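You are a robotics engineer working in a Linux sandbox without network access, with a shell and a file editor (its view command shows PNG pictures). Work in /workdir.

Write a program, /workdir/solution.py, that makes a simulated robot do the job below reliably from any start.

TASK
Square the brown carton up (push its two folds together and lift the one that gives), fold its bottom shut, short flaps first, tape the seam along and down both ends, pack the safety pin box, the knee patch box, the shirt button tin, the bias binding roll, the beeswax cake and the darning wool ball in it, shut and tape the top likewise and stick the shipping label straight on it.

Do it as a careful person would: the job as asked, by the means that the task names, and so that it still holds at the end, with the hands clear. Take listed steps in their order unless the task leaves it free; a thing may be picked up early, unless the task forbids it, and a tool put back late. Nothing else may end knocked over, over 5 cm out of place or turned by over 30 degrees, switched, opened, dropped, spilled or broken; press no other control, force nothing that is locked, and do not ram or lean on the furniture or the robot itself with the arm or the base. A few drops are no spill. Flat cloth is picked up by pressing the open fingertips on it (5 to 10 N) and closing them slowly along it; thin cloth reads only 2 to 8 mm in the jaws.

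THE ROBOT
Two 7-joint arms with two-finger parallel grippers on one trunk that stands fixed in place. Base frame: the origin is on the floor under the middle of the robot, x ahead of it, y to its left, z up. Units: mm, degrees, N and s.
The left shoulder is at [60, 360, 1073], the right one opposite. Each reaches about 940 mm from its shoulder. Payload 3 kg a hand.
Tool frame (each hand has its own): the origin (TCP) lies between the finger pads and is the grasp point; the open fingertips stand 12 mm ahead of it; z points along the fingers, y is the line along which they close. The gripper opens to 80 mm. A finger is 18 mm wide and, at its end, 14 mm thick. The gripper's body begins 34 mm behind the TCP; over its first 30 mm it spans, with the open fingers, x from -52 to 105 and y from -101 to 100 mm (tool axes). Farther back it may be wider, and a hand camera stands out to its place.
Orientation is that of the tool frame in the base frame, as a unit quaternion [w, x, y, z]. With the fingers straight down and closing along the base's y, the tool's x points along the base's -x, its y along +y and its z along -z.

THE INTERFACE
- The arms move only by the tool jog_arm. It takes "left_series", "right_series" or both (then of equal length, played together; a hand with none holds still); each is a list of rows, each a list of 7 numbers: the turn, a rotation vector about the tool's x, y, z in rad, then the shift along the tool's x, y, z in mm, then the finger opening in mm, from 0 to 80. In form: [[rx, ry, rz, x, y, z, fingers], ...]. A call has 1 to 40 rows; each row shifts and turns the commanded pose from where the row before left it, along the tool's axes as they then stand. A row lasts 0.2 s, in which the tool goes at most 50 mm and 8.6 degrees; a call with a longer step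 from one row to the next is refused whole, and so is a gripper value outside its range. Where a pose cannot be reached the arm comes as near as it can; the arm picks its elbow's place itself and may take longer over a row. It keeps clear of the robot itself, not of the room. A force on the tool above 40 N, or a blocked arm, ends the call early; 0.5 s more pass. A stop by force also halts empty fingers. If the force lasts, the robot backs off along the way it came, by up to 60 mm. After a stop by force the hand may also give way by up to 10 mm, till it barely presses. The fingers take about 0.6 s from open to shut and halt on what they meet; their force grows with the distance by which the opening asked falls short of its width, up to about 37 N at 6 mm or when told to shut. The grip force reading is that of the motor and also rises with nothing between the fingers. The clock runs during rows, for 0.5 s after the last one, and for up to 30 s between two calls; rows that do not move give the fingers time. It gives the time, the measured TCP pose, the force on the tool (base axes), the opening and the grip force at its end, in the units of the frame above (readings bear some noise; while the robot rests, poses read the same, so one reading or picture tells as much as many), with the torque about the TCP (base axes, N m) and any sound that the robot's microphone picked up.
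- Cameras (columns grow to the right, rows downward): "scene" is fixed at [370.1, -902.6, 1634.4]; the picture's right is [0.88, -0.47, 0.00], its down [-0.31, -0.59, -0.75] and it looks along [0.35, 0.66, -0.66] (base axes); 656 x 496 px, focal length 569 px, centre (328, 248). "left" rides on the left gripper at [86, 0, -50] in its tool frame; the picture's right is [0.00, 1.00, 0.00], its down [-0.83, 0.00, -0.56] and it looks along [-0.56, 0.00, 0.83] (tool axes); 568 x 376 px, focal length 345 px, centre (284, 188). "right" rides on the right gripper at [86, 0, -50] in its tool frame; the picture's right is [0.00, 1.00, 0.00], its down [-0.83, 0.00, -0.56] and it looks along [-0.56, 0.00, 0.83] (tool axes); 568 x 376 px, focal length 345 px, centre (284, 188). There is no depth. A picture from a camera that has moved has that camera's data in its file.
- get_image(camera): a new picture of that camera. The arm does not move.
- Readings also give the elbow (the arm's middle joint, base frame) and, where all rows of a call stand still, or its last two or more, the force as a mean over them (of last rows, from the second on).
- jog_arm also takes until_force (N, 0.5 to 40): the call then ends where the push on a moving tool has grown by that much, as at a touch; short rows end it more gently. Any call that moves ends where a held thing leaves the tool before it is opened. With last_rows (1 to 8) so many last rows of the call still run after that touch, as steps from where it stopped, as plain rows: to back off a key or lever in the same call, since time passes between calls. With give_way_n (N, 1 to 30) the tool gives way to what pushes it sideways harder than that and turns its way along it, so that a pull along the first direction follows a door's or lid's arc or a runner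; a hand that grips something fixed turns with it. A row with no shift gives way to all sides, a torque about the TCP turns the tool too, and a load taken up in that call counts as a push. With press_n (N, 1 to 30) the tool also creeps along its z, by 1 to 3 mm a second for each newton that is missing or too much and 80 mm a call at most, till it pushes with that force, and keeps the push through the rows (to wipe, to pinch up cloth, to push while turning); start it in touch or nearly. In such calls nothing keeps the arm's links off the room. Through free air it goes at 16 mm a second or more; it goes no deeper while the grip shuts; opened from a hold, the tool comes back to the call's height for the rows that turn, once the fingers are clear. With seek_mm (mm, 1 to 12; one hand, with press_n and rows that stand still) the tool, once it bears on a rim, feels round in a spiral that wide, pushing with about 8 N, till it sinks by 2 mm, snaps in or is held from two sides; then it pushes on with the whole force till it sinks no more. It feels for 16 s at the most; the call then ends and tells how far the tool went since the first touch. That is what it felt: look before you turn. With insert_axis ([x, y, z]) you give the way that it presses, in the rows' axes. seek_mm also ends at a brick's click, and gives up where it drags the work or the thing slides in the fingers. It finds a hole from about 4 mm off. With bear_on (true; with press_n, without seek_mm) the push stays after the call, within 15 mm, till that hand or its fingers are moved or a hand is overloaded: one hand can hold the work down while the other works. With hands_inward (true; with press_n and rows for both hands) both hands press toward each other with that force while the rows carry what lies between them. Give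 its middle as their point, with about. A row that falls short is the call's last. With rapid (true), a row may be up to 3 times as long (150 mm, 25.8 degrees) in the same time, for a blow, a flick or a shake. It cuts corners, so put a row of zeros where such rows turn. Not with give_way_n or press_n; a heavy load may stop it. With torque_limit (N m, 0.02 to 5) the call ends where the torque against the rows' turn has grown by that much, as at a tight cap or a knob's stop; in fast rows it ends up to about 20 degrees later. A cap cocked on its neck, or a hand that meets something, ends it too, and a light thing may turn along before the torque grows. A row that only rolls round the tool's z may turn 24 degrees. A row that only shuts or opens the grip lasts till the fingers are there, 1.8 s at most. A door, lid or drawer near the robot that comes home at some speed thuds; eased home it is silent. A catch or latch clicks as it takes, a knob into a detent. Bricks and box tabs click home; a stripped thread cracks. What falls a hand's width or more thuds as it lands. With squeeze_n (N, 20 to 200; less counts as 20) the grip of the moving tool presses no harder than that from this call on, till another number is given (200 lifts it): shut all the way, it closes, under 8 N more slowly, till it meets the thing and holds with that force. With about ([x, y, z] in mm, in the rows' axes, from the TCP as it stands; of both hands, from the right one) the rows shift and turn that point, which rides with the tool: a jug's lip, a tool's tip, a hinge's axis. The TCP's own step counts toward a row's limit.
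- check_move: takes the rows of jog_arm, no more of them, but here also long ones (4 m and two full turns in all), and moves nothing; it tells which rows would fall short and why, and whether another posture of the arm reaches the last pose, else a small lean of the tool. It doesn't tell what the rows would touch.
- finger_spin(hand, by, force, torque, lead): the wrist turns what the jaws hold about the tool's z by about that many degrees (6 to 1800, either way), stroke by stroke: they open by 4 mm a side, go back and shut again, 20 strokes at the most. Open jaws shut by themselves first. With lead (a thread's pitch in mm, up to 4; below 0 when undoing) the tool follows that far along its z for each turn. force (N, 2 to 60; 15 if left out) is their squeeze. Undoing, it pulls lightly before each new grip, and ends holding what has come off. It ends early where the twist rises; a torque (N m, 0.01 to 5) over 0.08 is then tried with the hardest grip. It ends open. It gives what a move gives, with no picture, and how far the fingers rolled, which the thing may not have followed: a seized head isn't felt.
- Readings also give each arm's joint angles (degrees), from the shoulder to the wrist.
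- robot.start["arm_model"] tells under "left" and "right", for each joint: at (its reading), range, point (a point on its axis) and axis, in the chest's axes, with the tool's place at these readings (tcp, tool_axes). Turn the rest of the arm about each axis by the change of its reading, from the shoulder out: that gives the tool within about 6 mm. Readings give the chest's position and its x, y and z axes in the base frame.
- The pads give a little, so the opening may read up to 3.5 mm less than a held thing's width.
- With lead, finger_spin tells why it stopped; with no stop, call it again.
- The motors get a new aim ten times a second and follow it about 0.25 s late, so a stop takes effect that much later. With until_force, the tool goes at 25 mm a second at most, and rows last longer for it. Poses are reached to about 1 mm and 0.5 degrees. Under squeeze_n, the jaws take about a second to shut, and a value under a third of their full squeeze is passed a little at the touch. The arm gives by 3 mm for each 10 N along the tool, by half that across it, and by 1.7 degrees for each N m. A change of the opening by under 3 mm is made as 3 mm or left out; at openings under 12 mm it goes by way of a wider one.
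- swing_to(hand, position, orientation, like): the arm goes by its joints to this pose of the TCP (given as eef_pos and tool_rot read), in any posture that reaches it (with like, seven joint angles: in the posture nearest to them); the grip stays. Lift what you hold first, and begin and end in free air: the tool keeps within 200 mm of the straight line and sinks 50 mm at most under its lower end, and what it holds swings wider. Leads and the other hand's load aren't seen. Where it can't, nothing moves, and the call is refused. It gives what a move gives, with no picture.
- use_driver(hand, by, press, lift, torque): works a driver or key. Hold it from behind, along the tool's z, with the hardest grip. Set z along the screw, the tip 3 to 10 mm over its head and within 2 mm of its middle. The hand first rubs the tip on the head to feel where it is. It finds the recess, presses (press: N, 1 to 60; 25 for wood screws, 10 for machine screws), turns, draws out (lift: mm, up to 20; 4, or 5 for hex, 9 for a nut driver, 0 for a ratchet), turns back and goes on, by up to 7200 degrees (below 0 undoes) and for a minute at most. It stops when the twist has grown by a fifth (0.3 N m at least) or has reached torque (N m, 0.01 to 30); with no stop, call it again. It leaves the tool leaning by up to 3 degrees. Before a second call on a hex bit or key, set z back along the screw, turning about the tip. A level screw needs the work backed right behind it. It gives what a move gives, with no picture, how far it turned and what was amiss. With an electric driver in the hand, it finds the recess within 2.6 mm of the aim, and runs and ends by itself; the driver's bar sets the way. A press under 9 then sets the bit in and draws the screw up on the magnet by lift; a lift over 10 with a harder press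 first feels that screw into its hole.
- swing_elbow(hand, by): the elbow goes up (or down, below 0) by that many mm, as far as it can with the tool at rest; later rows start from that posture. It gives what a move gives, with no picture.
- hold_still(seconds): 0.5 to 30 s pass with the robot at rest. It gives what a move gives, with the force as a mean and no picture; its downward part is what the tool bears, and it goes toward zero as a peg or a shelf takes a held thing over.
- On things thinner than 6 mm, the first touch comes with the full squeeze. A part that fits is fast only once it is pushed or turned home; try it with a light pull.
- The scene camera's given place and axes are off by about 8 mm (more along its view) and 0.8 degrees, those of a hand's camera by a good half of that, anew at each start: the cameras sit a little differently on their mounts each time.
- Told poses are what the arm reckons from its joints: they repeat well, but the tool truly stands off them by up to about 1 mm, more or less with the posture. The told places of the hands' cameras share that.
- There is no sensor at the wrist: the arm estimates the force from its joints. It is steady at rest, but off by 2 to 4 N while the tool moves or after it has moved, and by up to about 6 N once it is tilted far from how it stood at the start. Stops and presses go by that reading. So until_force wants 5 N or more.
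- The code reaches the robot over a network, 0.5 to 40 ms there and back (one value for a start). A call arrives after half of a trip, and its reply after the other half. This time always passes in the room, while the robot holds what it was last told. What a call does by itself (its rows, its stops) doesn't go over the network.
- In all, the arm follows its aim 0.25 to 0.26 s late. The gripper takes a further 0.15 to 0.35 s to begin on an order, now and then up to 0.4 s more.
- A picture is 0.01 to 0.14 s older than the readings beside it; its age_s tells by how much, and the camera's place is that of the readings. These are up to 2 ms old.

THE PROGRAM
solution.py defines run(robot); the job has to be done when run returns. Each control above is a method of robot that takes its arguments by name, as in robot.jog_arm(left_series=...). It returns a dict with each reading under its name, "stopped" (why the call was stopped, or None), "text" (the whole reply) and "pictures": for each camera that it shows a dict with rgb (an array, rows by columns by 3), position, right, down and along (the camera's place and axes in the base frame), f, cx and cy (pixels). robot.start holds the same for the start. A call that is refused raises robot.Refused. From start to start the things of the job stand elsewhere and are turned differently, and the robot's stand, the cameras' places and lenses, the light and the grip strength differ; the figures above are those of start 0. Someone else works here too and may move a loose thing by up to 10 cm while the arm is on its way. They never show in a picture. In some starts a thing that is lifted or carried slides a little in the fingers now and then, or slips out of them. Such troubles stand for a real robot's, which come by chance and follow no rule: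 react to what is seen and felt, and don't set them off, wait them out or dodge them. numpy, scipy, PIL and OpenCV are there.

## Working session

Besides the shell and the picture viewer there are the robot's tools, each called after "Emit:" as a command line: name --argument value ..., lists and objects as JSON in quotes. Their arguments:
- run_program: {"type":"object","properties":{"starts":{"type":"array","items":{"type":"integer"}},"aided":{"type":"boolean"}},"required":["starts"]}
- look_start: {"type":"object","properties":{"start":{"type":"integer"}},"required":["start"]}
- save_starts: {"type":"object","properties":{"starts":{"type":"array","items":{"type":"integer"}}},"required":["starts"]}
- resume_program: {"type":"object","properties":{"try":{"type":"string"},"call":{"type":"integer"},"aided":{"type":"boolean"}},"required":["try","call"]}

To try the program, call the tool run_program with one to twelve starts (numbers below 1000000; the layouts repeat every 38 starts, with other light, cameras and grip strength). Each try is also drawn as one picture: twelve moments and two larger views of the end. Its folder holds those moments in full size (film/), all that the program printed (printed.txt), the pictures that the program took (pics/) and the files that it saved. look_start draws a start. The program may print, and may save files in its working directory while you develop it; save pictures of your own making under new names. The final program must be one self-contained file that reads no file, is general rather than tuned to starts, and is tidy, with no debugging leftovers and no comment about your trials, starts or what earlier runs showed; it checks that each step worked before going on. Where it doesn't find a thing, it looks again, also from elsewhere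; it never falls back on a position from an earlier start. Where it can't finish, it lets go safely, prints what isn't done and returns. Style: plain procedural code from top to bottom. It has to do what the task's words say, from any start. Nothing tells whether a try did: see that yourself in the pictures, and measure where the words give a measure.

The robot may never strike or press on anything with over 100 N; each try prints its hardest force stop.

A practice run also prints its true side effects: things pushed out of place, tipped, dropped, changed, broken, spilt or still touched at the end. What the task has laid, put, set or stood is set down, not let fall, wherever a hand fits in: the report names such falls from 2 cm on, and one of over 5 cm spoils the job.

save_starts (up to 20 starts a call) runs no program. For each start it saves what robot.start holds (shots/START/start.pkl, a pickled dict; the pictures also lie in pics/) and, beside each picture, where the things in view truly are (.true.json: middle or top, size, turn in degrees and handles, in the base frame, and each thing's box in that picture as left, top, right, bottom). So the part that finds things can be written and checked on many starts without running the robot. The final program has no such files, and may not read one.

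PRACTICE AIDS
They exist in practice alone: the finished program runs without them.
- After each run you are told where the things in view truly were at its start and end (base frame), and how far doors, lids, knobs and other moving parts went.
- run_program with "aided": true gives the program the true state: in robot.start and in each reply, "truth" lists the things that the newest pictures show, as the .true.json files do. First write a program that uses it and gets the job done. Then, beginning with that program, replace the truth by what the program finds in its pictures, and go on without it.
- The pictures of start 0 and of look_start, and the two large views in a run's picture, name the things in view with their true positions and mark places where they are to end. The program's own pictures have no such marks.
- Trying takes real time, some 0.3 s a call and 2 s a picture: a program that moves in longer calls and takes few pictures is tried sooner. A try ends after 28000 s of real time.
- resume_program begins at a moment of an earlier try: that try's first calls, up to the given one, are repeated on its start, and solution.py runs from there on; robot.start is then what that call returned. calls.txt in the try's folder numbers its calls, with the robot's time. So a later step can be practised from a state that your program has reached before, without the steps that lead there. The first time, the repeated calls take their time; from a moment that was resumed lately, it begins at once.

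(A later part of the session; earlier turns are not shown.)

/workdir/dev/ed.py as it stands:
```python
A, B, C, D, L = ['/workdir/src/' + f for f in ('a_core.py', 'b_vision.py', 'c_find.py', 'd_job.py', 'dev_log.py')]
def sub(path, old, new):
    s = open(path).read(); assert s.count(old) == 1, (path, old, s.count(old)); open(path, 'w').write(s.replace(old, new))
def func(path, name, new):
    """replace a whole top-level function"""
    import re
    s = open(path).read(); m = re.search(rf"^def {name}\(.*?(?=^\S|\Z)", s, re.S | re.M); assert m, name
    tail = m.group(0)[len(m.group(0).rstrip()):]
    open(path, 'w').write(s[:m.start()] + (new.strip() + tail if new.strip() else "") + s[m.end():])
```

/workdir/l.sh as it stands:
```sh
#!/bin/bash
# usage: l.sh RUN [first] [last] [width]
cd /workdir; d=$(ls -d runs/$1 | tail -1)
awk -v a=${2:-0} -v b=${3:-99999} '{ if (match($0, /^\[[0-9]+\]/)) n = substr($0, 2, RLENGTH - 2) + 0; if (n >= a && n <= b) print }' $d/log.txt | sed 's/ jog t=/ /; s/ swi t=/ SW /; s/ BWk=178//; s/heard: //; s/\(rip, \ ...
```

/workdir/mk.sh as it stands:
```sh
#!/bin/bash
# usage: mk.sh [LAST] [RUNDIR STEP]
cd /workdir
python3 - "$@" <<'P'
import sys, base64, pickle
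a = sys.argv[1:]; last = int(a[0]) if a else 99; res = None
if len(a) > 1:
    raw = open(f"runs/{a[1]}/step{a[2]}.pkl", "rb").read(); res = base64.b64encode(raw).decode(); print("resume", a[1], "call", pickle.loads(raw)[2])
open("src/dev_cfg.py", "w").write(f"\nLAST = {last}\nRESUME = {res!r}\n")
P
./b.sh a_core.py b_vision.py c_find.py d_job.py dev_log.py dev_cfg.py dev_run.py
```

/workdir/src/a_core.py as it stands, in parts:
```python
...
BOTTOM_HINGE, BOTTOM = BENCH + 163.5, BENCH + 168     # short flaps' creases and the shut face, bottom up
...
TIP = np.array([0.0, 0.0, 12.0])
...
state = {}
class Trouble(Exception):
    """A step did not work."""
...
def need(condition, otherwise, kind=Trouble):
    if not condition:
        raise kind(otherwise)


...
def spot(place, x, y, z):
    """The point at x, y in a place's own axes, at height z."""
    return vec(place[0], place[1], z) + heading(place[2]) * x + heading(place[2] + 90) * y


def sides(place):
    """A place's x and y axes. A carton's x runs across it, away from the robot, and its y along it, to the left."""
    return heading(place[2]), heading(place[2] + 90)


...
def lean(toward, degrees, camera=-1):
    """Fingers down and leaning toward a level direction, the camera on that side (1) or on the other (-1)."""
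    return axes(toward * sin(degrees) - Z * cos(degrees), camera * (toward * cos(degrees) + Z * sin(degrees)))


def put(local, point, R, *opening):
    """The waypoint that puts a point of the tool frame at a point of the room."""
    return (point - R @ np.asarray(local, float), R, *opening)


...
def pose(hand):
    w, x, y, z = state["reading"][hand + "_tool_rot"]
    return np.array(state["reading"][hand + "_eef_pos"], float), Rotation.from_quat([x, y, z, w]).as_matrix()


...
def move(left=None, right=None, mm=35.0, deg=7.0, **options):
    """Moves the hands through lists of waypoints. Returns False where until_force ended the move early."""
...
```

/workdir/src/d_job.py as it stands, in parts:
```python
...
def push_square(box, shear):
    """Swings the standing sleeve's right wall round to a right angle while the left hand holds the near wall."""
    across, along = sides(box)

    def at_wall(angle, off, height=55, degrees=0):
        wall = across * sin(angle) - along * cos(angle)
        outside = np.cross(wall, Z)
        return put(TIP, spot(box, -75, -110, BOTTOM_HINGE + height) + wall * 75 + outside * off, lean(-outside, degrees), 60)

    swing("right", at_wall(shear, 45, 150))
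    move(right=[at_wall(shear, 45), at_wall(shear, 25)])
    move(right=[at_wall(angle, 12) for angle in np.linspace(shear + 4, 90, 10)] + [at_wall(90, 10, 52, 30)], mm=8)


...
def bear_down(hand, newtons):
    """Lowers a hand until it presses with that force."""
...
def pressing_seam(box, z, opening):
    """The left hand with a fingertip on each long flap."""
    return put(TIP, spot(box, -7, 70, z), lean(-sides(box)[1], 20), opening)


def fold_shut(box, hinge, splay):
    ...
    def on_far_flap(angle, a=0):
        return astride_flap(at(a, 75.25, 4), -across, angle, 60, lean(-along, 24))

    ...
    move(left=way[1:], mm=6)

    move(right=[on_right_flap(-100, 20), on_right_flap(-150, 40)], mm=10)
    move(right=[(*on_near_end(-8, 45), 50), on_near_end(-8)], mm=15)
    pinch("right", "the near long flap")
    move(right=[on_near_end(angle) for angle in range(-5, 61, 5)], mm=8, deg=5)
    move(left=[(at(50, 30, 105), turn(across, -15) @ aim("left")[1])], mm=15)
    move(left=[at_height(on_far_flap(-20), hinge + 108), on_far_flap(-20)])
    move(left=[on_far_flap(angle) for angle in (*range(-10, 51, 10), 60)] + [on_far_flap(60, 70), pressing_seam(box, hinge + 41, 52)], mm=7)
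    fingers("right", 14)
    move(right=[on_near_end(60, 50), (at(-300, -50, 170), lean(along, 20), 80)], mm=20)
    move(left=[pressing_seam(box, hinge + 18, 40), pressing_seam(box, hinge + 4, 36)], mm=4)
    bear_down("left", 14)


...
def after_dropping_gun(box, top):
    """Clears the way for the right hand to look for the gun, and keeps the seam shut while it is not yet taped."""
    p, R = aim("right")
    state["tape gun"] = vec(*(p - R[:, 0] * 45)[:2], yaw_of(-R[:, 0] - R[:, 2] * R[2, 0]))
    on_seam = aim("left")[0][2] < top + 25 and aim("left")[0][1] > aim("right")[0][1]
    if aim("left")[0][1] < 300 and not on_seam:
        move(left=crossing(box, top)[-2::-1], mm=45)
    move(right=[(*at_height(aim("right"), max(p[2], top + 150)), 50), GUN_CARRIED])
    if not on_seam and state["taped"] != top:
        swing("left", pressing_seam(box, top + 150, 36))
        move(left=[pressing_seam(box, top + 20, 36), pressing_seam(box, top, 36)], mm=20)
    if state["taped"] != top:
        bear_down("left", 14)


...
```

Emit:
resume_program --try "083_start22" --call 369 --aided true

```text
start 22: the program ran to its end; ended at 841 s after 32 calls; force stops 0; side effects: none; picture: runs/087_start22/film.png
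truly, at the start (base frame, mm): safety pin box middle [742.0, 305.0, 896.0], turned -138.0 degrees; brown carton inside top [552.0, -90.0, 958.0], turned -98.0 degrees; knee patch box middle [669.0, 248.0, 898.0], turned -146.0 degrees; shirt button tin middle [596.0, 192.0, 897.0], turned -138.0 degrees; bias binding roll middle [798.0, 232.0, 899.0], turned -146.0 degrees; beeswax cake middle [725.0, 176.0, 896.0], turned -138.0 degrees; darning wool ball middle [652.0, 119.0, 901.0], turned -146.0 degrees; shipping label middle [510.0, -637.0, 955.0], turned -111.0 degrees; rubber stamp middle [620.0, 460.0, 919.0], turned -90.0 degrees; order tray middle [697.0, 212.0, 887.0], turned -142.0 degrees; repair ticket middle [520.0, 460.0, 881.0], turned -90.0 degrees; brown carton back wall middle [572.0, -244.0, 891.0], turned to 178.0 degrees (shut 90.0, open 0.0); brown carton back top flap middle [655.0, -255.0, 891.0], turned to 0.0 degrees (shut 90.0, open 0.0); brown carton back bottom flap middle [489.0, -233.0, 891.0], turned to 0.0 degrees (shut 90.0, open 0.0); ink pad middle [800.0, 460.0, 888.0], turned -90.0 degrees; teal tape gun middle [621.0, -479.0, 909.0], turned 4.0 degrees
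truly, at the end (base frame, mm): brown carton middle [672.0, -94.0, 927.0], turned -91.0 degrees; shipping label middle [594.0, -89.0, 975.0], turned -1.0 degrees; teal tape gun middle [619.0, -480.0, 909.0], turned 3.0 degrees; label feeder middle [535.0, -646.0, 917.0], turned -111.0 degrees; brown carton right top flap middle [595.0, -167.0, 969.0], turned to 90.0 degrees (shut 90.0, open 0.0); brown carton right wall middle [594.0, -205.0, 927.0], turned to 90.0 degrees (shut 90.0, open 0.0); brown carton back top flap middle [557.0, -93.0, 973.0], turned to 90.3 degrees (shut 90.0, open 0.0)
truly, parts that move: brown carton back wall turns from 90 (shut) to 0 (open) degrees: 178 at the start, 89.9 to 178 on the way, 90 at the end; brown carton back top flap turns from 90 (shut) to 0 (open) degrees: 0 at the start, 0 to 90.3 on the way, 90.3 at the end; brown carton back bottom flap turns from 90 (shut) to 0 (open) degrees: 0 at the start, 0 to 0 on the way, 0 at the end; brown carton right top flap turns from 90 (shut) to 0 (open) degrees: 90 at the start, 90 to 90 on the way, 90 at the end; brown carton left top flap turns from 90 (shut) to 0 (open) degrees: 90 at the start, 90 to 90 on the way, 90 at the end; brown carton left wall turns from 90 (shut) to 0 (open) degrees: 90 at the start, 90 to 90 on the way, 90 at the end; brown carton front top flap turns from 90 (shut) to 0 (open) degrees: 90.3 at the start, 90.3 to 90.3 on the way, 90.3 at the end; brown carton right wall turns from 90 (shut) to 0 (open) degrees: 90.1 at the start, 90 to 90.1 on the way, 90 at the end
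ALL DONE
```

```bash
cd /workdir; ./l.sh 087_start22 376 999 200
```

```text
[376] has_moved:555 photo right
   find label [ 509.4 -638.1  -21. ] true ([510.0, -637.0, 955.0], -111.0)
[377] take_label:1267 SW 786 |r 428,-607,1085.4 F=0.9,-0.8,-1.3 g=50.0 q=-49,-23,-0,148,62,58,12
[378] take_label:1268 787 |r 433,-608,965.2 F=1.4,-0.3,-1.0 g=28.0
[379] take_label:1269 790 |r 467,-622,975.8 F=2.2,-2.2,-4.0 g=28.0 <shipping [511, -637, 961]/-111/0>
[380] take_label:1270 791 |r 468,-622,975.8 F=2.3,-2.3,-3.6 g=0.5 <shipping [514, -638, 967]/-111/0>
[381] take_label:1271 793 |r 453,-617,1007.2 F=0.1,0.4,-3.1 g=0.5
[382] take_label:1273 794 |r 456,-618,1155.1 F=0.8,-1.6,-1.3 g=0.5
[383] lay_label:1283 SW 797 |r 594,-152,1134.9 F=-0.4,-2.4,-1.1 g=0.5 q=3,22,1,89,49,108,-15
[384] lay_label:1284 798 |r 594,-112,1094.6 F=1.3,-0.4,2.0 g=0.5
[385] lay_label:1285 SW 802 |l 595,32,1150.8 F=-0.5,-0.9,-1.2 g=20.0 q=16,4,8,107,34,59,-81
[386] lay_label:1287 805 |r 595,-130,1008.0 F=0.2,-0.9,0.0 g=0.5 C[672, -98, 927]/-91/90 
[387] lay_label:1288 photo left
   label [-0.4  0.2 -0.1] 0.8068181818181818
[388] stick_label:1306 807 |l 594,-36,994.3 F=-0.9,0.2,-3.4 g=30.0
[389] stick_label:1307 809 |l 595,-36,990.1 F=-7.1,2.0,17.2 g=30.0
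[390] stick_label:1308 811 |l 595,-36,990.0 F=-6.7,1.9,17.0 g=30.0 |r 593,-130,1008.6 F=-0.5,0.2,0.4 g=16.5
[391] stick_label:1309 813 |l 595,-36,990.0 F=-6.9,1.9,17.1 g=30.0 |r 593,-164,1008.5 F=0.1,-0.7,-0.2 g=16.5 <shipping [594, -93, 975]/-1/0>
[392] stick_label:1310 816 |l 595,-36,990.0 F=-6.9,2.5,17.3 g=30.0 |r 511,-342,1146.0 F=0.3,-1.0,0.6 g=16.5
[393] stick_label:1311 825 |l 594,-82,994.6 F=-0.3,0.8,-4.1 g=30.0 C[672, -94, 927]/-91/90  <shipping [594, -89, 975]/-1/0>
[394] stick_label:1311 830 |l 593,-125,994.3 F=-0.6,-0.9,-1.5 g=30.0
[395] stick_label:1312 833 |l 595,22,1180.3 F=-0.1,0.0,-1.8 g=30.0
[396] views_of_carton:666 SW 836 |l 461,65,1203.4 F=-0.3,-0.3,-1.4 g=30.0 q=35,-18,1,121,3,67,-16
[397] views_of_carton:666 SW 838 |r 462,-251,1204.1 F=0.0,0.9,-0.8 g=16.5 q=12,-31,0,132,6,71,-39
[398] views_of_carton:668 photo left
[399] views_of_carton:668 photo right
[400] park:305 SW 840 |l 420,429,1230.5 F=0.2,2.0,-1.5 g=30.0 q=-10,-34,-0,128,-0,86,-11
[401] park:305 SW 841 |r 420,-430,1230.0 F=-1.7,-0.2,1.4 g=16.5 q=-10,-34,-0,128,-0,86,-11
```

```bash
cd /workdir; python3 - <<'P'
import sys; sys.path.insert(0,'dev')
from ed import *
sub(D,'''    return put(TIP, spot(box, -7, 70, z), lean(-sides(box)[1], 20), opening)
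''','''    return put(TIP, spot(box, 0, 70, z), lean(-sides(box)[1], 20), opening)


def hold_seam(box, top):
    """Presses the long flaps down with the left hand until they lie flat."""
    move(left=[pressing_seam(box, top + 14, 40), pressing_seam(box, top, 36)], mm=4)
    for newtons in (14, 18, 22, 26):
        bear_down("left", newtons)
        if pose("left")[0][2] < pressing_seam(box, top + 5.5, 36)[0][2]:
            return
    raise Trouble("the long flaps do not lie flat")
''')
sub(D,'''    across, along = sides(box)

    def at(a, b, h):
        return spot(box, b, a, hinge + h)
''','''    across, along = sides(box)
    pushed = box - across * (12 if hinge == BOTTOM_HINGE else 7)        # folding the far flap draws the carton nearer

    def at(a, b, h):
        return spot(box, b, a, hinge + h)
''')
sub(D,"[on_far_flap(60, 70), pressing_seam(box, hinge + 41, 52)]","[on_far_flap(60, 70), pressing_seam(pushed, hinge + 41, 52)]")
sub(D,'''    move(left=[pressing_seam(box, hinge + 18, 40), pressing_seam(box, hinge + 4, 36)], mm=4)
    bear_down("left", 14)
''','''    hold_seam(pushed, hinge + 4)
''')
sub(D,'''        move(left=[pressing_seam(box, top + 20, 36), pressing_seam(box, top, 36)], mm=20)
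    if state["taped"] != top:
        bear_down("left", 14)
''','''        move(left=[pressing_seam(box, top + 30, 40)], mm=20)
    if state["taped"] != top:
        hold_seam(box, top)
''')
P
grep -h "bear_down\|fold_shut:941" runs/083_start*/log.txt | grep -o "|l [^ ]* F=[^ ]*" | awk -F'[, ]' '{print $4, $7}' | sort -n | awk '{printf "%s/%s ", $1, $2}'; ./mk.sh
```

```text
986.5/11.7 986.5/13.7 986.5/9.4 986.6/13.7 986.6/2.0 986.7/10.0 986.7/12.3 986.7/12.4 986.7/14.4 986.7/15.1 986.7/6.0 986.7/8.7 986.8/11.1 986.8/13.1 986.8/13.2 986.8/7.1 986.9/13.0 986.9/14.9 987.0/12.0 987.0/12.2 987.0/14.1 987.0/5.2 987.0/9.1 987.1/6.3 987.2/13.4 987.2/13.4 987.2/15.4 987.3/11.4 987.3/7.5 988.6/13.9 988.7/11.2 988.7/11.4 988.7/14.7 988.8/12.1 988.8/12.5 988.9/13.5 989.0/14.2 989.1/10.2 989.1/10.7 989.1/12.4 989.1/12.4 989.2/10.7 989.2/12.3 989.2/12.8 989.2/13.3 989.2/6.8 989.3/10.0 989.3/10.8 989.3/11.2 989.3/8.1 989.5/11.7 989.5/12.9 989.6/11.2 989.6/11.5 989.7/9.0 989.8/13.4 989.9/11.3 989.9/11.5 989.9/9.6 990.0/7.5 990.0/8.3 990.0/9.0 990.2/8.5 990.4/10.3 990.8/8.6 991.0/7.8 991.0/8.4 991.1/6.1 991.3/6.3 991.5/8.9 991.6/11.1 991.9/9.9 1060.6/13.1 1060.6/15.3 1060.7/13.3 1060.7/13.5 1060.7/15.1 1060.7/15.8 1060.7/8.7 1060.8/10.5 1060.8/11.4 1060.8/11.5 1060.8/11.7 1060.8/13.2 1060.8/13.5 1060.8/13.7 1060.8/13.8 1060.8/14.1 1060.8/7.6 1060.8/9.6 1060.8/9.6 1060.9/13.0 1060.9/6.6 1060.9/9.3 1061.1/11.8 1061.1/13.7 1061.1/13.7 1061.2/11.3 1061.2/8.0 1061.4/10.4 1061.4/14.0 1061.4/8.4 1061.8/7.1 1062.5/11.7 1062.5/13.4 1063.0/10.0 1063.0/13.4 1063.0/13.4 1063.0/13.6 1063.0/8.9 1063.1/12.8 1063.2/11.8 1063.2/11.9 1063.2/12.0 1063.3/10.8 1063.3/12.5 1063.3/12.7 1063.4/10.6 1063.4/12.2 1063.4/12.4 1063.4/12.4 1063.4/13.5 1063.5/10.8 1063.5/12.3 1063.5/12.6 1063.5/12.9 1063.5/13.8 1063.5/9.8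 1063.5/9.9 1063.6/11.5 1063.6/11.5 1063.6/12.2 1063.7/12.4 1063.8/11.4 1063.8/13.5 1063.9/11.3 1064.0/10.4 1064.0/11.0 1064.0/9.3 1064.1/11.5 1064.1/11.5 1064.1/11.6 1064.2/9.8 1064.3/8.3 1064.3/8.4 1064.4/10.1 1064.4/9.7 1064.6/9.4 1064.8/9.9 1065.1/11.8 1065.3/10.2 1065.3/11.7 1065.4/10.8 1065.4/9.0 1065.5/10.7 1065.8/10.0 1065.8/12.1 1065.8/7.5 1066.2/8.8 1068.6/14.8 built
```

```bash
cd /workdir; python3 - <<'P'
import sys; sys.path.insert(0,'dev')
from ed import *
func(D,'hold_seam','''
def hold_seam(box, top):
    """Presses the long flaps down with the left hand until they lie flat."""
    def bulge():
        return pose("left")[0][2] - pressing_seam(box, top + 4, 36)[0][2]

    move(left=[pressing_seam(box, top + 14, 40), pressing_seam(box, top, 36)], mm=4)
    for newtons in (14, 18, 22):
        bear_down("left", newtons)
        if bulge() < 3:
            break
    need(bulge() < 8, "the long flaps do not lie flat")
''')
P
./mk.sh
```

```text
built
```

Emit:
run_program --starts '[0,3,17,24,31,9,16,33,6,12,20,27]' --aided true

```text
start 0: the program ran to its end; ended at 846 s after 394 calls; force stops 0; side effects: none; picture: runs/088_start0/film.png
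truly, at the start (base frame, mm): brown carton middle [670.0, -89.0, 882.0], turned -70.0 degrees; safety pin box middle [651.0, 142.0, 896.0], turned 4.0 degrees; brown carton inside top [633.0, -102.0, 958.0], turned -70.0 degrees; knee patch box middle [743.0, 141.0, 898.0], turned -4.0 degrees; shirt button tin middle [835.0, 140.0, 897.0], turned 4.0 degrees; bias binding roll middle [652.0, 234.0, 899.0], turned -4.0 degrees; beeswax cake middle [744.0, 233.0, 896.0], turned 4.0 degrees; darning wool ball middle [836.0, 232.0, 901.0], turned -4.0 degrees; shipping label middle [648.0, -592.0, 955.0], turned -83.0 degrees; order tray middle [743.0, 187.0, 887.0], turned 0.0 degrees; brown carton back bottom flap middle [641.0, -259.0, 891.0], turned to 0.0 degrees (shut 90.0, open 0.0); brown carton right bottom flap middle [657.0, -290.0, 884.0], turned to -0.0 degrees (shut 90.0, open 0.0); brown carton front bottom flap middle [591.0, -117.0, 882.0], turned to 0.0 degrees (shut 90.0, open 0.0); brown carton left bottom flap middle [583.0, -83.0, 888.0], turned to 0.0 degrees (shut 90.0, open 0.0); brown carton back wall middle [720.0, -230.0, 891.0], turned to 178.0 degrees (shut 90.0, open 0.0); brown carton right wall middle [732.0, -264.0, 884.0], turned to 2.0 degrees (shut 90.0, open 0.0)
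truly, at the end (base frame, mm): brown carton middle [690.0, -43.0, 927.0], turned -87.0 degrees; shipping label middle [613.0, -49.0, 975.0], turned 3.0 degrees; label feeder middle [674.0, -589.0, 917.0], turned -83.0 degrees; gummed tape dispenser lever middle [755.0, 672.0, 1066.0], turned to -0.0 degrees (shut 0.0, open 65.0); rubber stamp middle [720.0, 510.0, 919.0], turned -90.0 degrees; teal tape gun middle [709.0, -439.0, 909.0], turned -1.0 degrees
truly, parts that move: brown carton back bottom flap turns from 90 (shut) to 0 (open) degrees: 0 at the start, -11.2 to 90.3 on the way, 90 at the end; brown carton right bottom flap turns from 90 (shut) to 0 (open) degrees: -0 at the start, -0 to 90 on the way, 89.7 at the end; brown carton front bottom flap turns from 90 (shut) to 0 (open) degrees: 0 at the start, -6.4 to 90.3 on the way, 90 at the end; brown carton left bottom flap turns from 90 (shut) to 0 (open) degrees: 0 at the start, 0 to 90 on the way, 89.7 at the end; brown carton back wall turns from 90 (shut) to 0 (open) degrees: 178 at the start, 89.6 to 178 on the way, 90 at the end; brown carton right wall turns from 90 (shut) to 0 (open) degrees: 2 at the start, 2 to 90.4 on the way, 90 at the end; brown carton left wall turns from 90 (shut) to 0 (open) degrees: 2 at the start, 2 to 90.4 on the way, 90 at the end; gummed tape dispenser lever turns from 0 (shut) to 65 (open) degrees: -0 at the start, -0 to -0 on the way, -0 at the end
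ALL DONE

start 3: the program ran to its end; ended at 834 s after 388 calls; force stops 0; side effects: none; picture: runs/088_start3/film.png
truly, at the start (base frame, mm): brown carton middle [714.0, 76.0, 882.0], turned -80.0 degrees; safety pin box middle [862.0, 448.0, 896.0], turned -157.0 degrees; brown carton inside top [675.0, 69.0, 958.0], turned -80.0 degrees; knee patch box middle [774.0, 418.0, 898.0], turned -165.0 degrees; shirt button tin middle [687.0, 389.0, 897.0], turned -157.0 degrees; bias binding roll middle [891.0, 361.0, 899.0], turned -165.0 degrees; beeswax cake middle [804.0, 331.0, 896.0], turned -157.0 degrees; darning wool ball middle [717.0, 302.0, 901.0], turned -165.0 degrees; shipping label middle [722.0, -508.0, 955.0], turned -102.0 degrees; brown carton back bottom flap middle [657.0, -87.0, 891.0], turned to 0.0 degrees (shut 90.0, open 0.0); brown carton back wall middle [740.0, -72.0, 891.0], turned to 178.0 degrees (shut 90.0, open 0.0); brown carton front bottom flap middle [631.0, 61.0, 882.0], turned to 0.0 degrees (shut 90.0, open 0.0); brown carton left bottom flap middle [629.0, 96.0, 888.0], turned to 0.0 degrees (shut 90.0, open 0.0); brown carton left wall middle [707.0, 110.0, 888.0], turned to 2.0 degrees (shut 90.0, open 0.0); brown carton back top flap middle [822.0, -57.0, 891.0], turned to 0.0 degrees (shut 90.0, open 0.0); teal tape gun middle [751.0, -334.0, 909.0], turned -5.0 degrees
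truly, at the end (base frame, mm): brown carton middle [742.0, -1.0, 927.0], turned -84.0 degrees; shipping label middle [665.0, -9.0, 975.0], turned 6.0 degrees
truly, parts that move: brown carton back bottom flap turns from 90 (shut) to 0 (open) degrees: 0 at the start, -10.9 to 90.3 on the way, 90 at the end; brown carton back wall turns from 90 (shut) to 0 (open) degrees: 178 at the start, 89.5 to 178 on the way, 90 at the end; brown carton front bottom flap turns from 90 (shut) to 0 (open) degrees: 0 at the start, -6.6 to 90.3 on the way, 90 at the end; brown carton left bottom flap turns from 90 (shut) to 0 (open) degrees: 0 at the start, 0 to 90 on the way, 89.7 at the end; brown carton left wall turns from 90 (shut) to 0 (open) degrees: 2 at the start, 2 to 90.5 on the way, 90 at the end; brown carton back top flap turns from 90 (shut) to 0 (open) degrees: 0 at the start, -110.9 to 90.3 on the way, 90.3 at the end; brown carton right wall turns from 90 (shut) to 0 (open) degrees: 2 at the start, 2 to 90.5 on the way, 90 at the end; brown carton right bottom flap turns from 90 (shut) to 0 (open) degrees: -0 at the start, -0 to 90 on the way, 89.7 at the end
ALL DONE

start 17: the program ran to its end; ended at 610 s after 302 calls; force stops 0; side effects: none; picture: runs/088_start17/film.png
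truly, at the start (base frame, mm): brown carton middle [690.0, -13.0, 882.0], turned -60.0 degrees; safety pin box middle [820.0, 352.0, 896.0], turned -164.0 degrees; brown carton inside top [656.0, -33.0, 958.0], turned -60.0 degrees; knee patch box middle [730.0, 333.0, 898.0], turned -172.0 degrees; shirt button tin middle [640.0, 314.0, 897.0], turned -164.0 degrees; bias binding roll middle [839.0, 262.0, 899.0], turned -172.0 degrees; beeswax cake middle [749.0, 243.0, 896.0], turned -164.0 degrees; darning wool ball middle [659.0, 224.0, 901.0], turned -172.0 degrees; shipping label middle [687.0, -560.0, 955.0], turned -73.0 degrees; brown carton left bottom flap middle [603.0, -23.0, 888.0], turned to 0.0 degrees (shut 90.0, open 0.0); brown carton front bottom flap middle [617.0, -55.0, 882.0], turned to 0.0 degrees (shut 90.0, open 0.0); order tray middle [740.0, 288.0, 887.0], turned -168.0 degrees; brown carton back bottom flap middle [693.0, -184.0, 891.0], turned to 0.0 degrees (shut 90.0, open 0.0); brown carton left wall middle [672.0, 18.0, 888.0], turned to 2.0 degrees (shut 90.0, open 0.0); brown carton back wall middle [765.0, -142.0, 891.0], turned to 178.0 degrees (shut 90.0, open 0.0); repair ticket middle [620.0, 560.0, 881.0], turned -90.0 degrees
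truly, at the end (base frame, mm): brown carton middle [646.0, -7.0, 927.0], turned -35.0 degrees; safety pin box middle [624.0, -40.0, 895.0], turned -126.0 degrees; knee patch box middle [583.0, -98.0, 897.0], turned 55.0 degrees; shirt button tin middle [624.0, -40.0, 918.0], turned -110.0 degrees; bias binding roll middle [584.0, -98.0, 924.0], turned 63.0 degrees; beeswax cake middle [585.0, -98.0, 949.0], turned 27.0 degrees; darning wool ball middle [659.0, 224.0, 901.0], turned -172.0 degrees; shipping label middle [687.0, -560.0, 955.0], turned -73.0 degrees; brown carton front top flap middle [667.0, 23.0, 984.0], turned to -73.4 degrees (shut 90.0, open 0.0); brown carton left top flap middle [488.0, 11.0, 995.0], turned to -47.0 degrees (shut 90.0, open 0.0); order tray middle [740.0, 288.0, 887.0], turned -168.0 degrees; brown carton left wall middle [510.0, -5.0, 927.0], turned to 89.7 degrees (shut 90.0, open 0.0); brown carton left bottom flap middle [542.0, -27.0, 886.0], turned to 89.8 degrees (shut 90.0, open 0.0); brown carton front bottom flap middle [624.0, -38.0, 882.0], turned to 90.1 degrees (shut 90.0, open 0.0); brown carton back top flap middle [536.0, -163.0, 983.0], turned to -75.3 degrees (shut 90.0, open 0.0); brown carton back wall middle [557.0, -133.0, 927.0], turned to 90.3 degrees (shut 90.0, open 0.0)
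truly, parts that move: brown carton left bottom flap turns from 90 (shut) to 0 (open) degrees: 0 at the start, 0 to 90 on the way, 89.8 at the end; brown carton front bottom flap turns from 90 (shut) to 0 (open) degrees: 0 at the start, -7.4 to 90.3 on the way, 90.1 at the end; brown carton back bottom flap turns from 90 (shut) to 0 (open) degrees: 0 at the start, -11.5 to 90.3 on the way, 90.1 at the end; brown carton left wall turns from 90 (shut) to 0 (open) degrees: 2 at the start, 2 to 90.1 on the way, 89.7 at the end; brown carton back wall turns from 90 (shut) to 0 (open) degrees: 178 at the start, 89.9 to 178 on the way, 90.3 at the end; brown carton left top flap turns from 90 (shut) to 0 (open) degrees: 0 at the start, -47.2 to 0 on the way, -47 at the end; brown carton front top flap turns from 90 (shut) to 0 (open) degrees: 0 at the start, -108.6 to 1.9 on the way, -73.4 at the end; brown carton right bottom flap turns from 90 (shut) to 0 (open) degrees: -0 at the start, -0 to 90 on the way, 89.8 at the end
TROUBLE in packing the fingers did not get the darning wool ball

start 24: the program ran to its end; ended at 824 s after 384 calls; force stops 0; side effects: none; picture: runs/088_start24/film.png
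truly, at the start (base frame, mm): brown carton middle [680.0, 0.0, 882.0], turned -74.0 degrees; safety pin box middle [827.0, 334.0, 896.0], turned 158.0 degrees; brown carton inside top [642.0, -11.0, 958.0], turned -74.0 degrees; knee patch box middle [744.0, 374.0, 898.0], turned 150.0 degrees; shirt button tin middle [661.0, 414.0, 897.0], turned 158.0 degrees; bias binding roll middle [787.0, 251.0, 899.0], turned 150.0 degrees; beeswax cake middle [704.0, 291.0, 896.0], turned 158.0 degrees; darning wool ball middle [621.0, 331.0, 901.0], turned 150.0 degrees; shipping label middle [670.0, -535.0, 955.0], turned -91.0 degrees; brown carton back bottom flap middle [641.0, -168.0, 891.0], turned to 0.0 degrees (shut 90.0, open 0.0); brown carton right bottom flap middle [654.0, -200.0, 884.0], turned to -0.0 degrees (shut 90.0, open 0.0); order tray middle [724.0, 332.0, 887.0], turned 154.0 degrees; brown carton front bottom flap middle [599.0, -23.0, 882.0], turned to 0.0 degrees (shut 90.0, open 0.0); brown carton back wall middle [721.0, -145.0, 891.0], turned to 178.0 degrees (shut 90.0, open 0.0); brown carton left bottom flap middle [593.0, 11.0, 888.0], turned to 0.0 degrees (shut 90.0, open 0.0); brown carton right wall middle [731.0, -179.0, 884.0], turned to 2.0 degrees (shut 90.0, open 0.0)
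truly, at the end (base frame, mm): brown carton middle [690.0, -3.0, 927.0], turned -84.0 degrees; shipping label middle [616.0, -13.0, 975.0], turned 6.0 degrees; repair ticket middle [620.0, 560.0, 881.0], turned -90.0 degrees; label feeder middle [696.0, -535.0, 917.0], turned -91.0 degrees
truly, parts that move: brown carton back bottom flap turns from 90 (shut) to 0 (open) degrees: 0 at the start, -11.1 to 90.3 on the way, 90 at the end; brown carton right bottom flap turns from 90 (shut) to 0 (open) degrees: -0 at the start, -0 to 90 on the way, 89.7 at the end; brown carton front bottom flap turns from 90 (shut) to 0 (open) degrees: 0 at the start, -6.6 to 90.3 on the way, 90 at the end; brown carton back wall turns from 90 (shut) to 0 (open) degrees: 178 at the start, 89.5 to 178 on the way, 90.1 at the end; brown carton left bottom flap turns from 90 (shut) to 0 (open) degrees: 0 at the start, 0 to 90 on the way, 89.7 at the end; brown carton right wall turns from 90 (shut) to 0 (open) degrees: 2 at the start, 2 to 90.5 on the way, 89.9 at the end; brown carton left wall turns from 90 (shut) to 0 (open) degrees: 2 at the start, 2 to 90.5 on the way, 89.9 at the end; brown carton back top flap turns from 90 (shut) to 0 (open) degrees: 0 at the start, -109.3 to 90.3 on the way, 90.3 at the end
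ALL DONE

start 31: the program ran to its end; ended at 871 s after 412 calls; force stops 0; side effects: none; picture: runs/088_start31/film.png
truly, at the start (base frame, mm): brown carton middle [635.0, -110.0, 882.0], turned -90.0 degrees; safety pin box middle [677.0, 275.0, 896.0], turned -89.0 degrees; brown carton inside top [595.0, -110.0, 958.0], turned -90.0 degrees; knee patch box middle [671.0, 183.0, 898.0], turned -97.0 degrees; shirt button tin middle [666.0, 91.0, 897.0], turned -89.0 degrees; bias binding roll middle [768.0, 269.0, 899.0], turned -97.0 degrees; beeswax cake middle [763.0, 177.0, 896.0], turned -89.0 degrees; darning wool ball middle [757.0, 85.0, 901.0], turned -97.0 degrees; shipping label middle [584.0, -610.0, 955.0], turned -90.0 degrees; order tray middle [717.0, 180.0, 887.0], turned -93.0 degrees; brown carton back wall middle [635.0, -260.0, 891.0], turned to 178.0 degrees (shut 90.0, open 0.0); brown carton right wall middle [635.0, -295.0, 884.0], turned to 2.0 degrees (shut 90.0, open 0.0); brown carton back bottom flap middle [551.0, -260.0, 891.0], turned to 0.0 degrees (shut 90.0, open 0.0); brown carton back top flap middle [719.0, -260.0, 891.0], turned to 0.0 degrees (shut 90.0, open 0.0); brown carton right bottom flap middle [555.0, -295.0, 884.0], turned to -0.0 degrees (shut 90.0, open 0.0); brown carton right top flap middle [715.0, -295.0, 884.0], turned to -0.0 degrees (shut 90.0, open 0.0)
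truly, at the end (base frame, mm): brown carton middle [672.0, -102.0, 927.0], turned -91.0 degrees; shipping label middle [596.0, -99.0, 975.0], turned -1.0 degrees; gummed tape dispenser lever middle [705.0, 622.0, 1066.0], turned to -0.0 degrees (shut 0.0, open 65.0); repair ticket middle [570.0, 460.0, 881.0], turned -90.0 degrees; brown carton right top flap middle [595.0, -174.0, 969.0], turned to 90.0 degrees (shut 90.0, open 0.0); label feeder middle [610.0, -610.0, 917.0], turned -90.0 degrees; rubber stamp middle [670.0, 460.0, 919.0], turned -90.0 degrees; brown carton right wall middle [594.0, -213.0, 927.0], turned to 90.0 degrees (shut 90.0, open 0.0); teal tape gun middle [660.0, -467.0, 909.0], turned -1.0 degrees; brown carton back top flap middle [557.0, -100.0, 973.0], turned to 90.3 degrees (shut 90.0, open 0.0)
truly, parts that move: brown carton back wall turns from 90 (shut) to 0 (open) degrees: 178 at the start, 89.6 to 178 on the way, 90 at the end; brown carton right wall turns from 90 (shut) to 0 (open) degrees: 2 at the start, 2 to 90.4 on the way, 90 at the end; brown carton back bottom flap turns from 90 (shut) to 0 (open) degrees: 0 at the start, -10 to 90.3 on the way, 90 at the end; brown carton back top flap turns from 90 (shut) to 0 (open) degrees: 0 at the start, -110.5 to 90.3 on the way, 90.3 at the end; brown carton right bottom flap turns from 90 (shut) to 0 (open) degrees: -0 at the start, -0 to 90 on the way, 89.7 at the end; brown carton right top flap turns from 90 (shut) to 0 (open) degrees: -0 at the start, -47.1 to 90 on the way, 90 at the end; brown carton front bottom flap turns from 90 (shut) to 0 (open) degrees: 0 at the start, -7.2 to 90.3 on the way, 90 at the end; brown carton left top flap turns from 90 (shut) to 0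 (open) degrees: 0 at the start, -47.6 to 90 on the way, 90 at the end
ALL DONE

start 9: the program ran to its end; ended at 918 s after 422 calls; force stops 0; side effects: none; picture: runs/088_start9/film.png
truly, at the start (base frame, mm): brown carton middle [550.0, -35.0, 882.0], turned 30.0 degrees; safety pin box middle [528.0, 239.0, 896.0], turned 10.0 degrees; brown carton inside top [569.0, -69.0, 958.0], turned 30.0 degrees; knee patch box middle [620.0, 249.0, 898.0], turned 2.0 degrees; shirt button tin middle [711.0, 258.0, 897.0], turned 10.0 degrees; bias binding roll middle [518.0, 330.0, 899.0], turned 2.0 degrees; beeswax cake middle [610.0, 340.0, 896.0], turned 10.0 degrees; darning wool ball middle [701.0, 350.0, 901.0], turned 2.0 degrees; shipping label middle [506.0, -598.0, 955.0], turned -120.0 degrees; brown carton left bottom flap middle [559.0, -122.0, 888.0], turned to 0.0 degrees (shut 90.0, open 0.0); brown carton front bottom flap middle [591.0, -108.0, 882.0], turned to 0.0 degrees (shut 90.0, open 0.0); brown carton left wall middle [519.0, -52.0, 888.0], turned to 2.0 degrees (shut 90.0, open 0.0); order tray middle [615.0, 294.0, 887.0], turned 6.0 degrees; teal tape gun middle [546.0, -435.0, 909.0], turned -3.0 degrees; brown carton back bottom flap middle [721.0, -33.0, 891.0], turned to 0.0 degrees (shut 90.0, open 0.0); rubber stamp middle [570.0, 510.0, 919.0], turned -90.0 degrees
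truly, at the end (base frame, mm): brown carton middle [671.0, 0.0, 927.0], turned -83.0 degrees; shipping label middle [593.0, -8.0, 975.0], turned 6.0 degrees; teal tape gun middle [546.0, -433.0, 909.0], turned -4.0 degrees; rubber stamp middle [570.0, 510.0, 919.0], turned -90.0 degrees; label feeder middle [529.0, -611.0, 917.0], turned -120.0 degrees; order tray middle [614.0, 292.0, 887.0], turned 5.0 degrees
truly, parts that move: brown carton left bottom flap turns from 90 (shut) to 0 (open) degrees: 0 at the start, 0 to 90 on the way, 89.7 at the end; brown carton front bottom flap turns from 90 (shut) to 0 (open) degrees: 0 at the start, -6.6 to 90.3 on the way, 90 at the end; brown carton left wall turns from 90 (shut) to 0 (open) degrees: 2 at the start, 2 to 90.5 on the way, 90.1 at the end; brown carton back bottom flap turns from 90 (shut) to 0 (open) degrees: 0 at the start, -11 to 90.3 on the way, 90 at the end; brown carton left top flap turns from 90 (shut) to 0 (open) degrees: 0 at the start, -47.2 to 90 on the way, 90 at the end; brown carton back wall turns from 90 (shut) to 0 (open) degrees: 178 at the start, 89.5 to 178 on the way, 89.9 at the end; brown carton front top flap turns from 90 (shut) to 0 (open) degrees: 0 at the start, -109.3 to 90.3 on the way, 90.3 at the end; brown carton back top flap turns from 90 (shut) to 0 (open) degrees: 0 at the start, -110.6 to 90.3 on the way, 90.3 at the end
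ALL DONE

start 16: the program ran to its end; ended at 850 s after 402 calls; force stops 0; side effects: none; picture: runs/088_start16/film.png
truly, at the start (base frame, mm): brown carton middle [604.0, -55.0, 882.0], turned -28.0 degrees; safety pin box middle [560.0, 278.0, 896.0], turned -18.0 degrees; brown carton inside top [586.0, -90.0, 958.0], turned -28.0 degrees; knee patch box middle [645.0, 244.0, 898.0], turned -26.0 degrees; shirt button tin middle [731.0, 210.0, 897.0], turned -18.0 degrees; bias binding roll middle [594.0, 364.0, 899.0], turned -26.0 degrees; beeswax cake middle [680.0, 329.0, 896.0], turned -18.0 degrees; darning wool ball middle [765.0, 295.0, 901.0], turned -26.0 degrees; shipping label middle [585.0, -606.0, 955.0], turned -65.0 degrees; order tray middle [662.0, 287.0, 887.0], turned -22.0 degrees; brown carton left bottom flap middle [536.0, -109.0, 888.0], turned to 0.0 degrees (shut 90.0, open 0.0); rubber stamp middle [620.0, 510.0, 919.0], turned -90.0 degrees; brown carton front bottom flap middle [565.0, -129.0, 882.0], turned to 0.0 degrees (shut 90.0, open 0.0); repair ticket middle [520.0, 510.0, 881.0], turned -90.0 degrees; brown carton left wall middle [573.0, -39.0, 888.0], turned to 2.0 degrees (shut 90.0, open 0.0); gummed tape dispenser lever middle [655.0, 672.0, 1066.0], turned to -0.0 degrees (shut 0.0, open 65.0)
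truly, at the end (base frame, mm): brown carton middle [669.0, 0.0, 927.0], turned -83.0 degrees; shipping label middle [592.0, -9.0, 975.0], turned 7.0 degrees; repair ticket middle [520.0, 510.0, 881.0], turned -90.0 degrees; gummed tape dispenser lever middle [655.0, 672.0, 1066.0], turned to -0.0 degrees (shut 0.0, open 65.0); teal tape gun middle [595.0, -422.0, 909.0], turned -1.0 degrees; rubber stamp middle [620.0, 510.0, 919.0], turned -90.0 degrees; label feeder middle [609.0, -595.0, 917.0], turned -65.0 degrees; order tray middle [663.0, 287.0, 887.0], turned -22.0 degrees
truly, parts that move: brown carton left bottom flap turns from 90 (shut) to 0 (open) degrees: 0 at the start, 0 to 89.8 on the way, 89.7 at the end; brown carton front bottom flap turns from 90 (shut) to 0 (open) degrees: 0 at the start, -7 to 90.1 on the way, 90 at the end; brown carton left wall turns from 90 (shut) to 0 (open) degrees: 2 at the start, 2 to 90.3 on the way, 90 at the end; gummed tape dispenser lever turns from 0 (shut) to 65 (open) degrees: -0 at the start, -0 to -0 on the way, -0 at the end; brown carton back bottom flap turns from 90 (shut) to 0 (open) degrees: 0 at the start, -11.1 to 90 on the way, 90 at the end; brown carton back wall turns from 90 (shut) to 0 (open) degrees: 178 at the start, 89.7 to 178 on the way, 90 at the end; brown carton left top flap turns from 90 (shut) to 0 (open) degrees: 0 at the start, -47.4 to 90 on the way, 90 at the end; brown carton back top flap turns from 90 (shut) to 0 (open) degrees: 0 at the start, -109.7 to 90.3 on the way, 90.3 at the end
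ALL DONE

start 33: the program ran to its end; ended at 878 s after 414 calls; force stops 0; side effects: none; picture: runs/088_start33/film.png
truly, at the start (base frame, mm): safety pin box middle [515.0, 321.0, 896.0], turned 15.0 degrees; brown carton inside top [530.0, -51.0, 958.0], turned -19.0 degrees; knee patch box middle [606.0, 338.0, 898.0], turned 7.0 degrees; shirt button tin middle [696.0, 355.0, 897.0], turned 15.0 degrees; bias binding roll middle [498.0, 411.0, 899.0], turned 7.0 degrees; beeswax cake middle [589.0, 429.0, 896.0], turned 15.0 degrees; darning wool ball middle [679.0, 446.0, 901.0], turned 7.0 degrees; shipping label middle [462.0, -503.0, 955.0], turned -103.0 degrees; order tray middle [597.0, 383.0, 887.0], turned 11.0 degrees; brown carton left bottom flap middle [484.0, -78.0, 888.0], turned to 0.0 degrees (shut 90.0, open 0.0); brown carton front bottom flap middle [516.0, -93.0, 882.0], turned to 0.0 degrees (shut 90.0, open 0.0); brown carton back bottom flap middle [658.0, -140.0, 891.0], turned to 0.0 degrees (shut 90.0, open 0.0); brown carton left wall middle [510.0, -2.0, 888.0], turned to 2.0 degrees (shut 90.0, open 0.0); teal tape gun middle [566.0, -326.0, 909.0], turned -9.0 degrees; brown carton right bottom flap middle [693.0, -148.0, 884.0], turned to -0.0 degrees (shut 90.0, open 0.0); brown carton back wall middle [685.0, -61.0, 891.0], turned to 178.0 degrees (shut 90.0, open 0.0)
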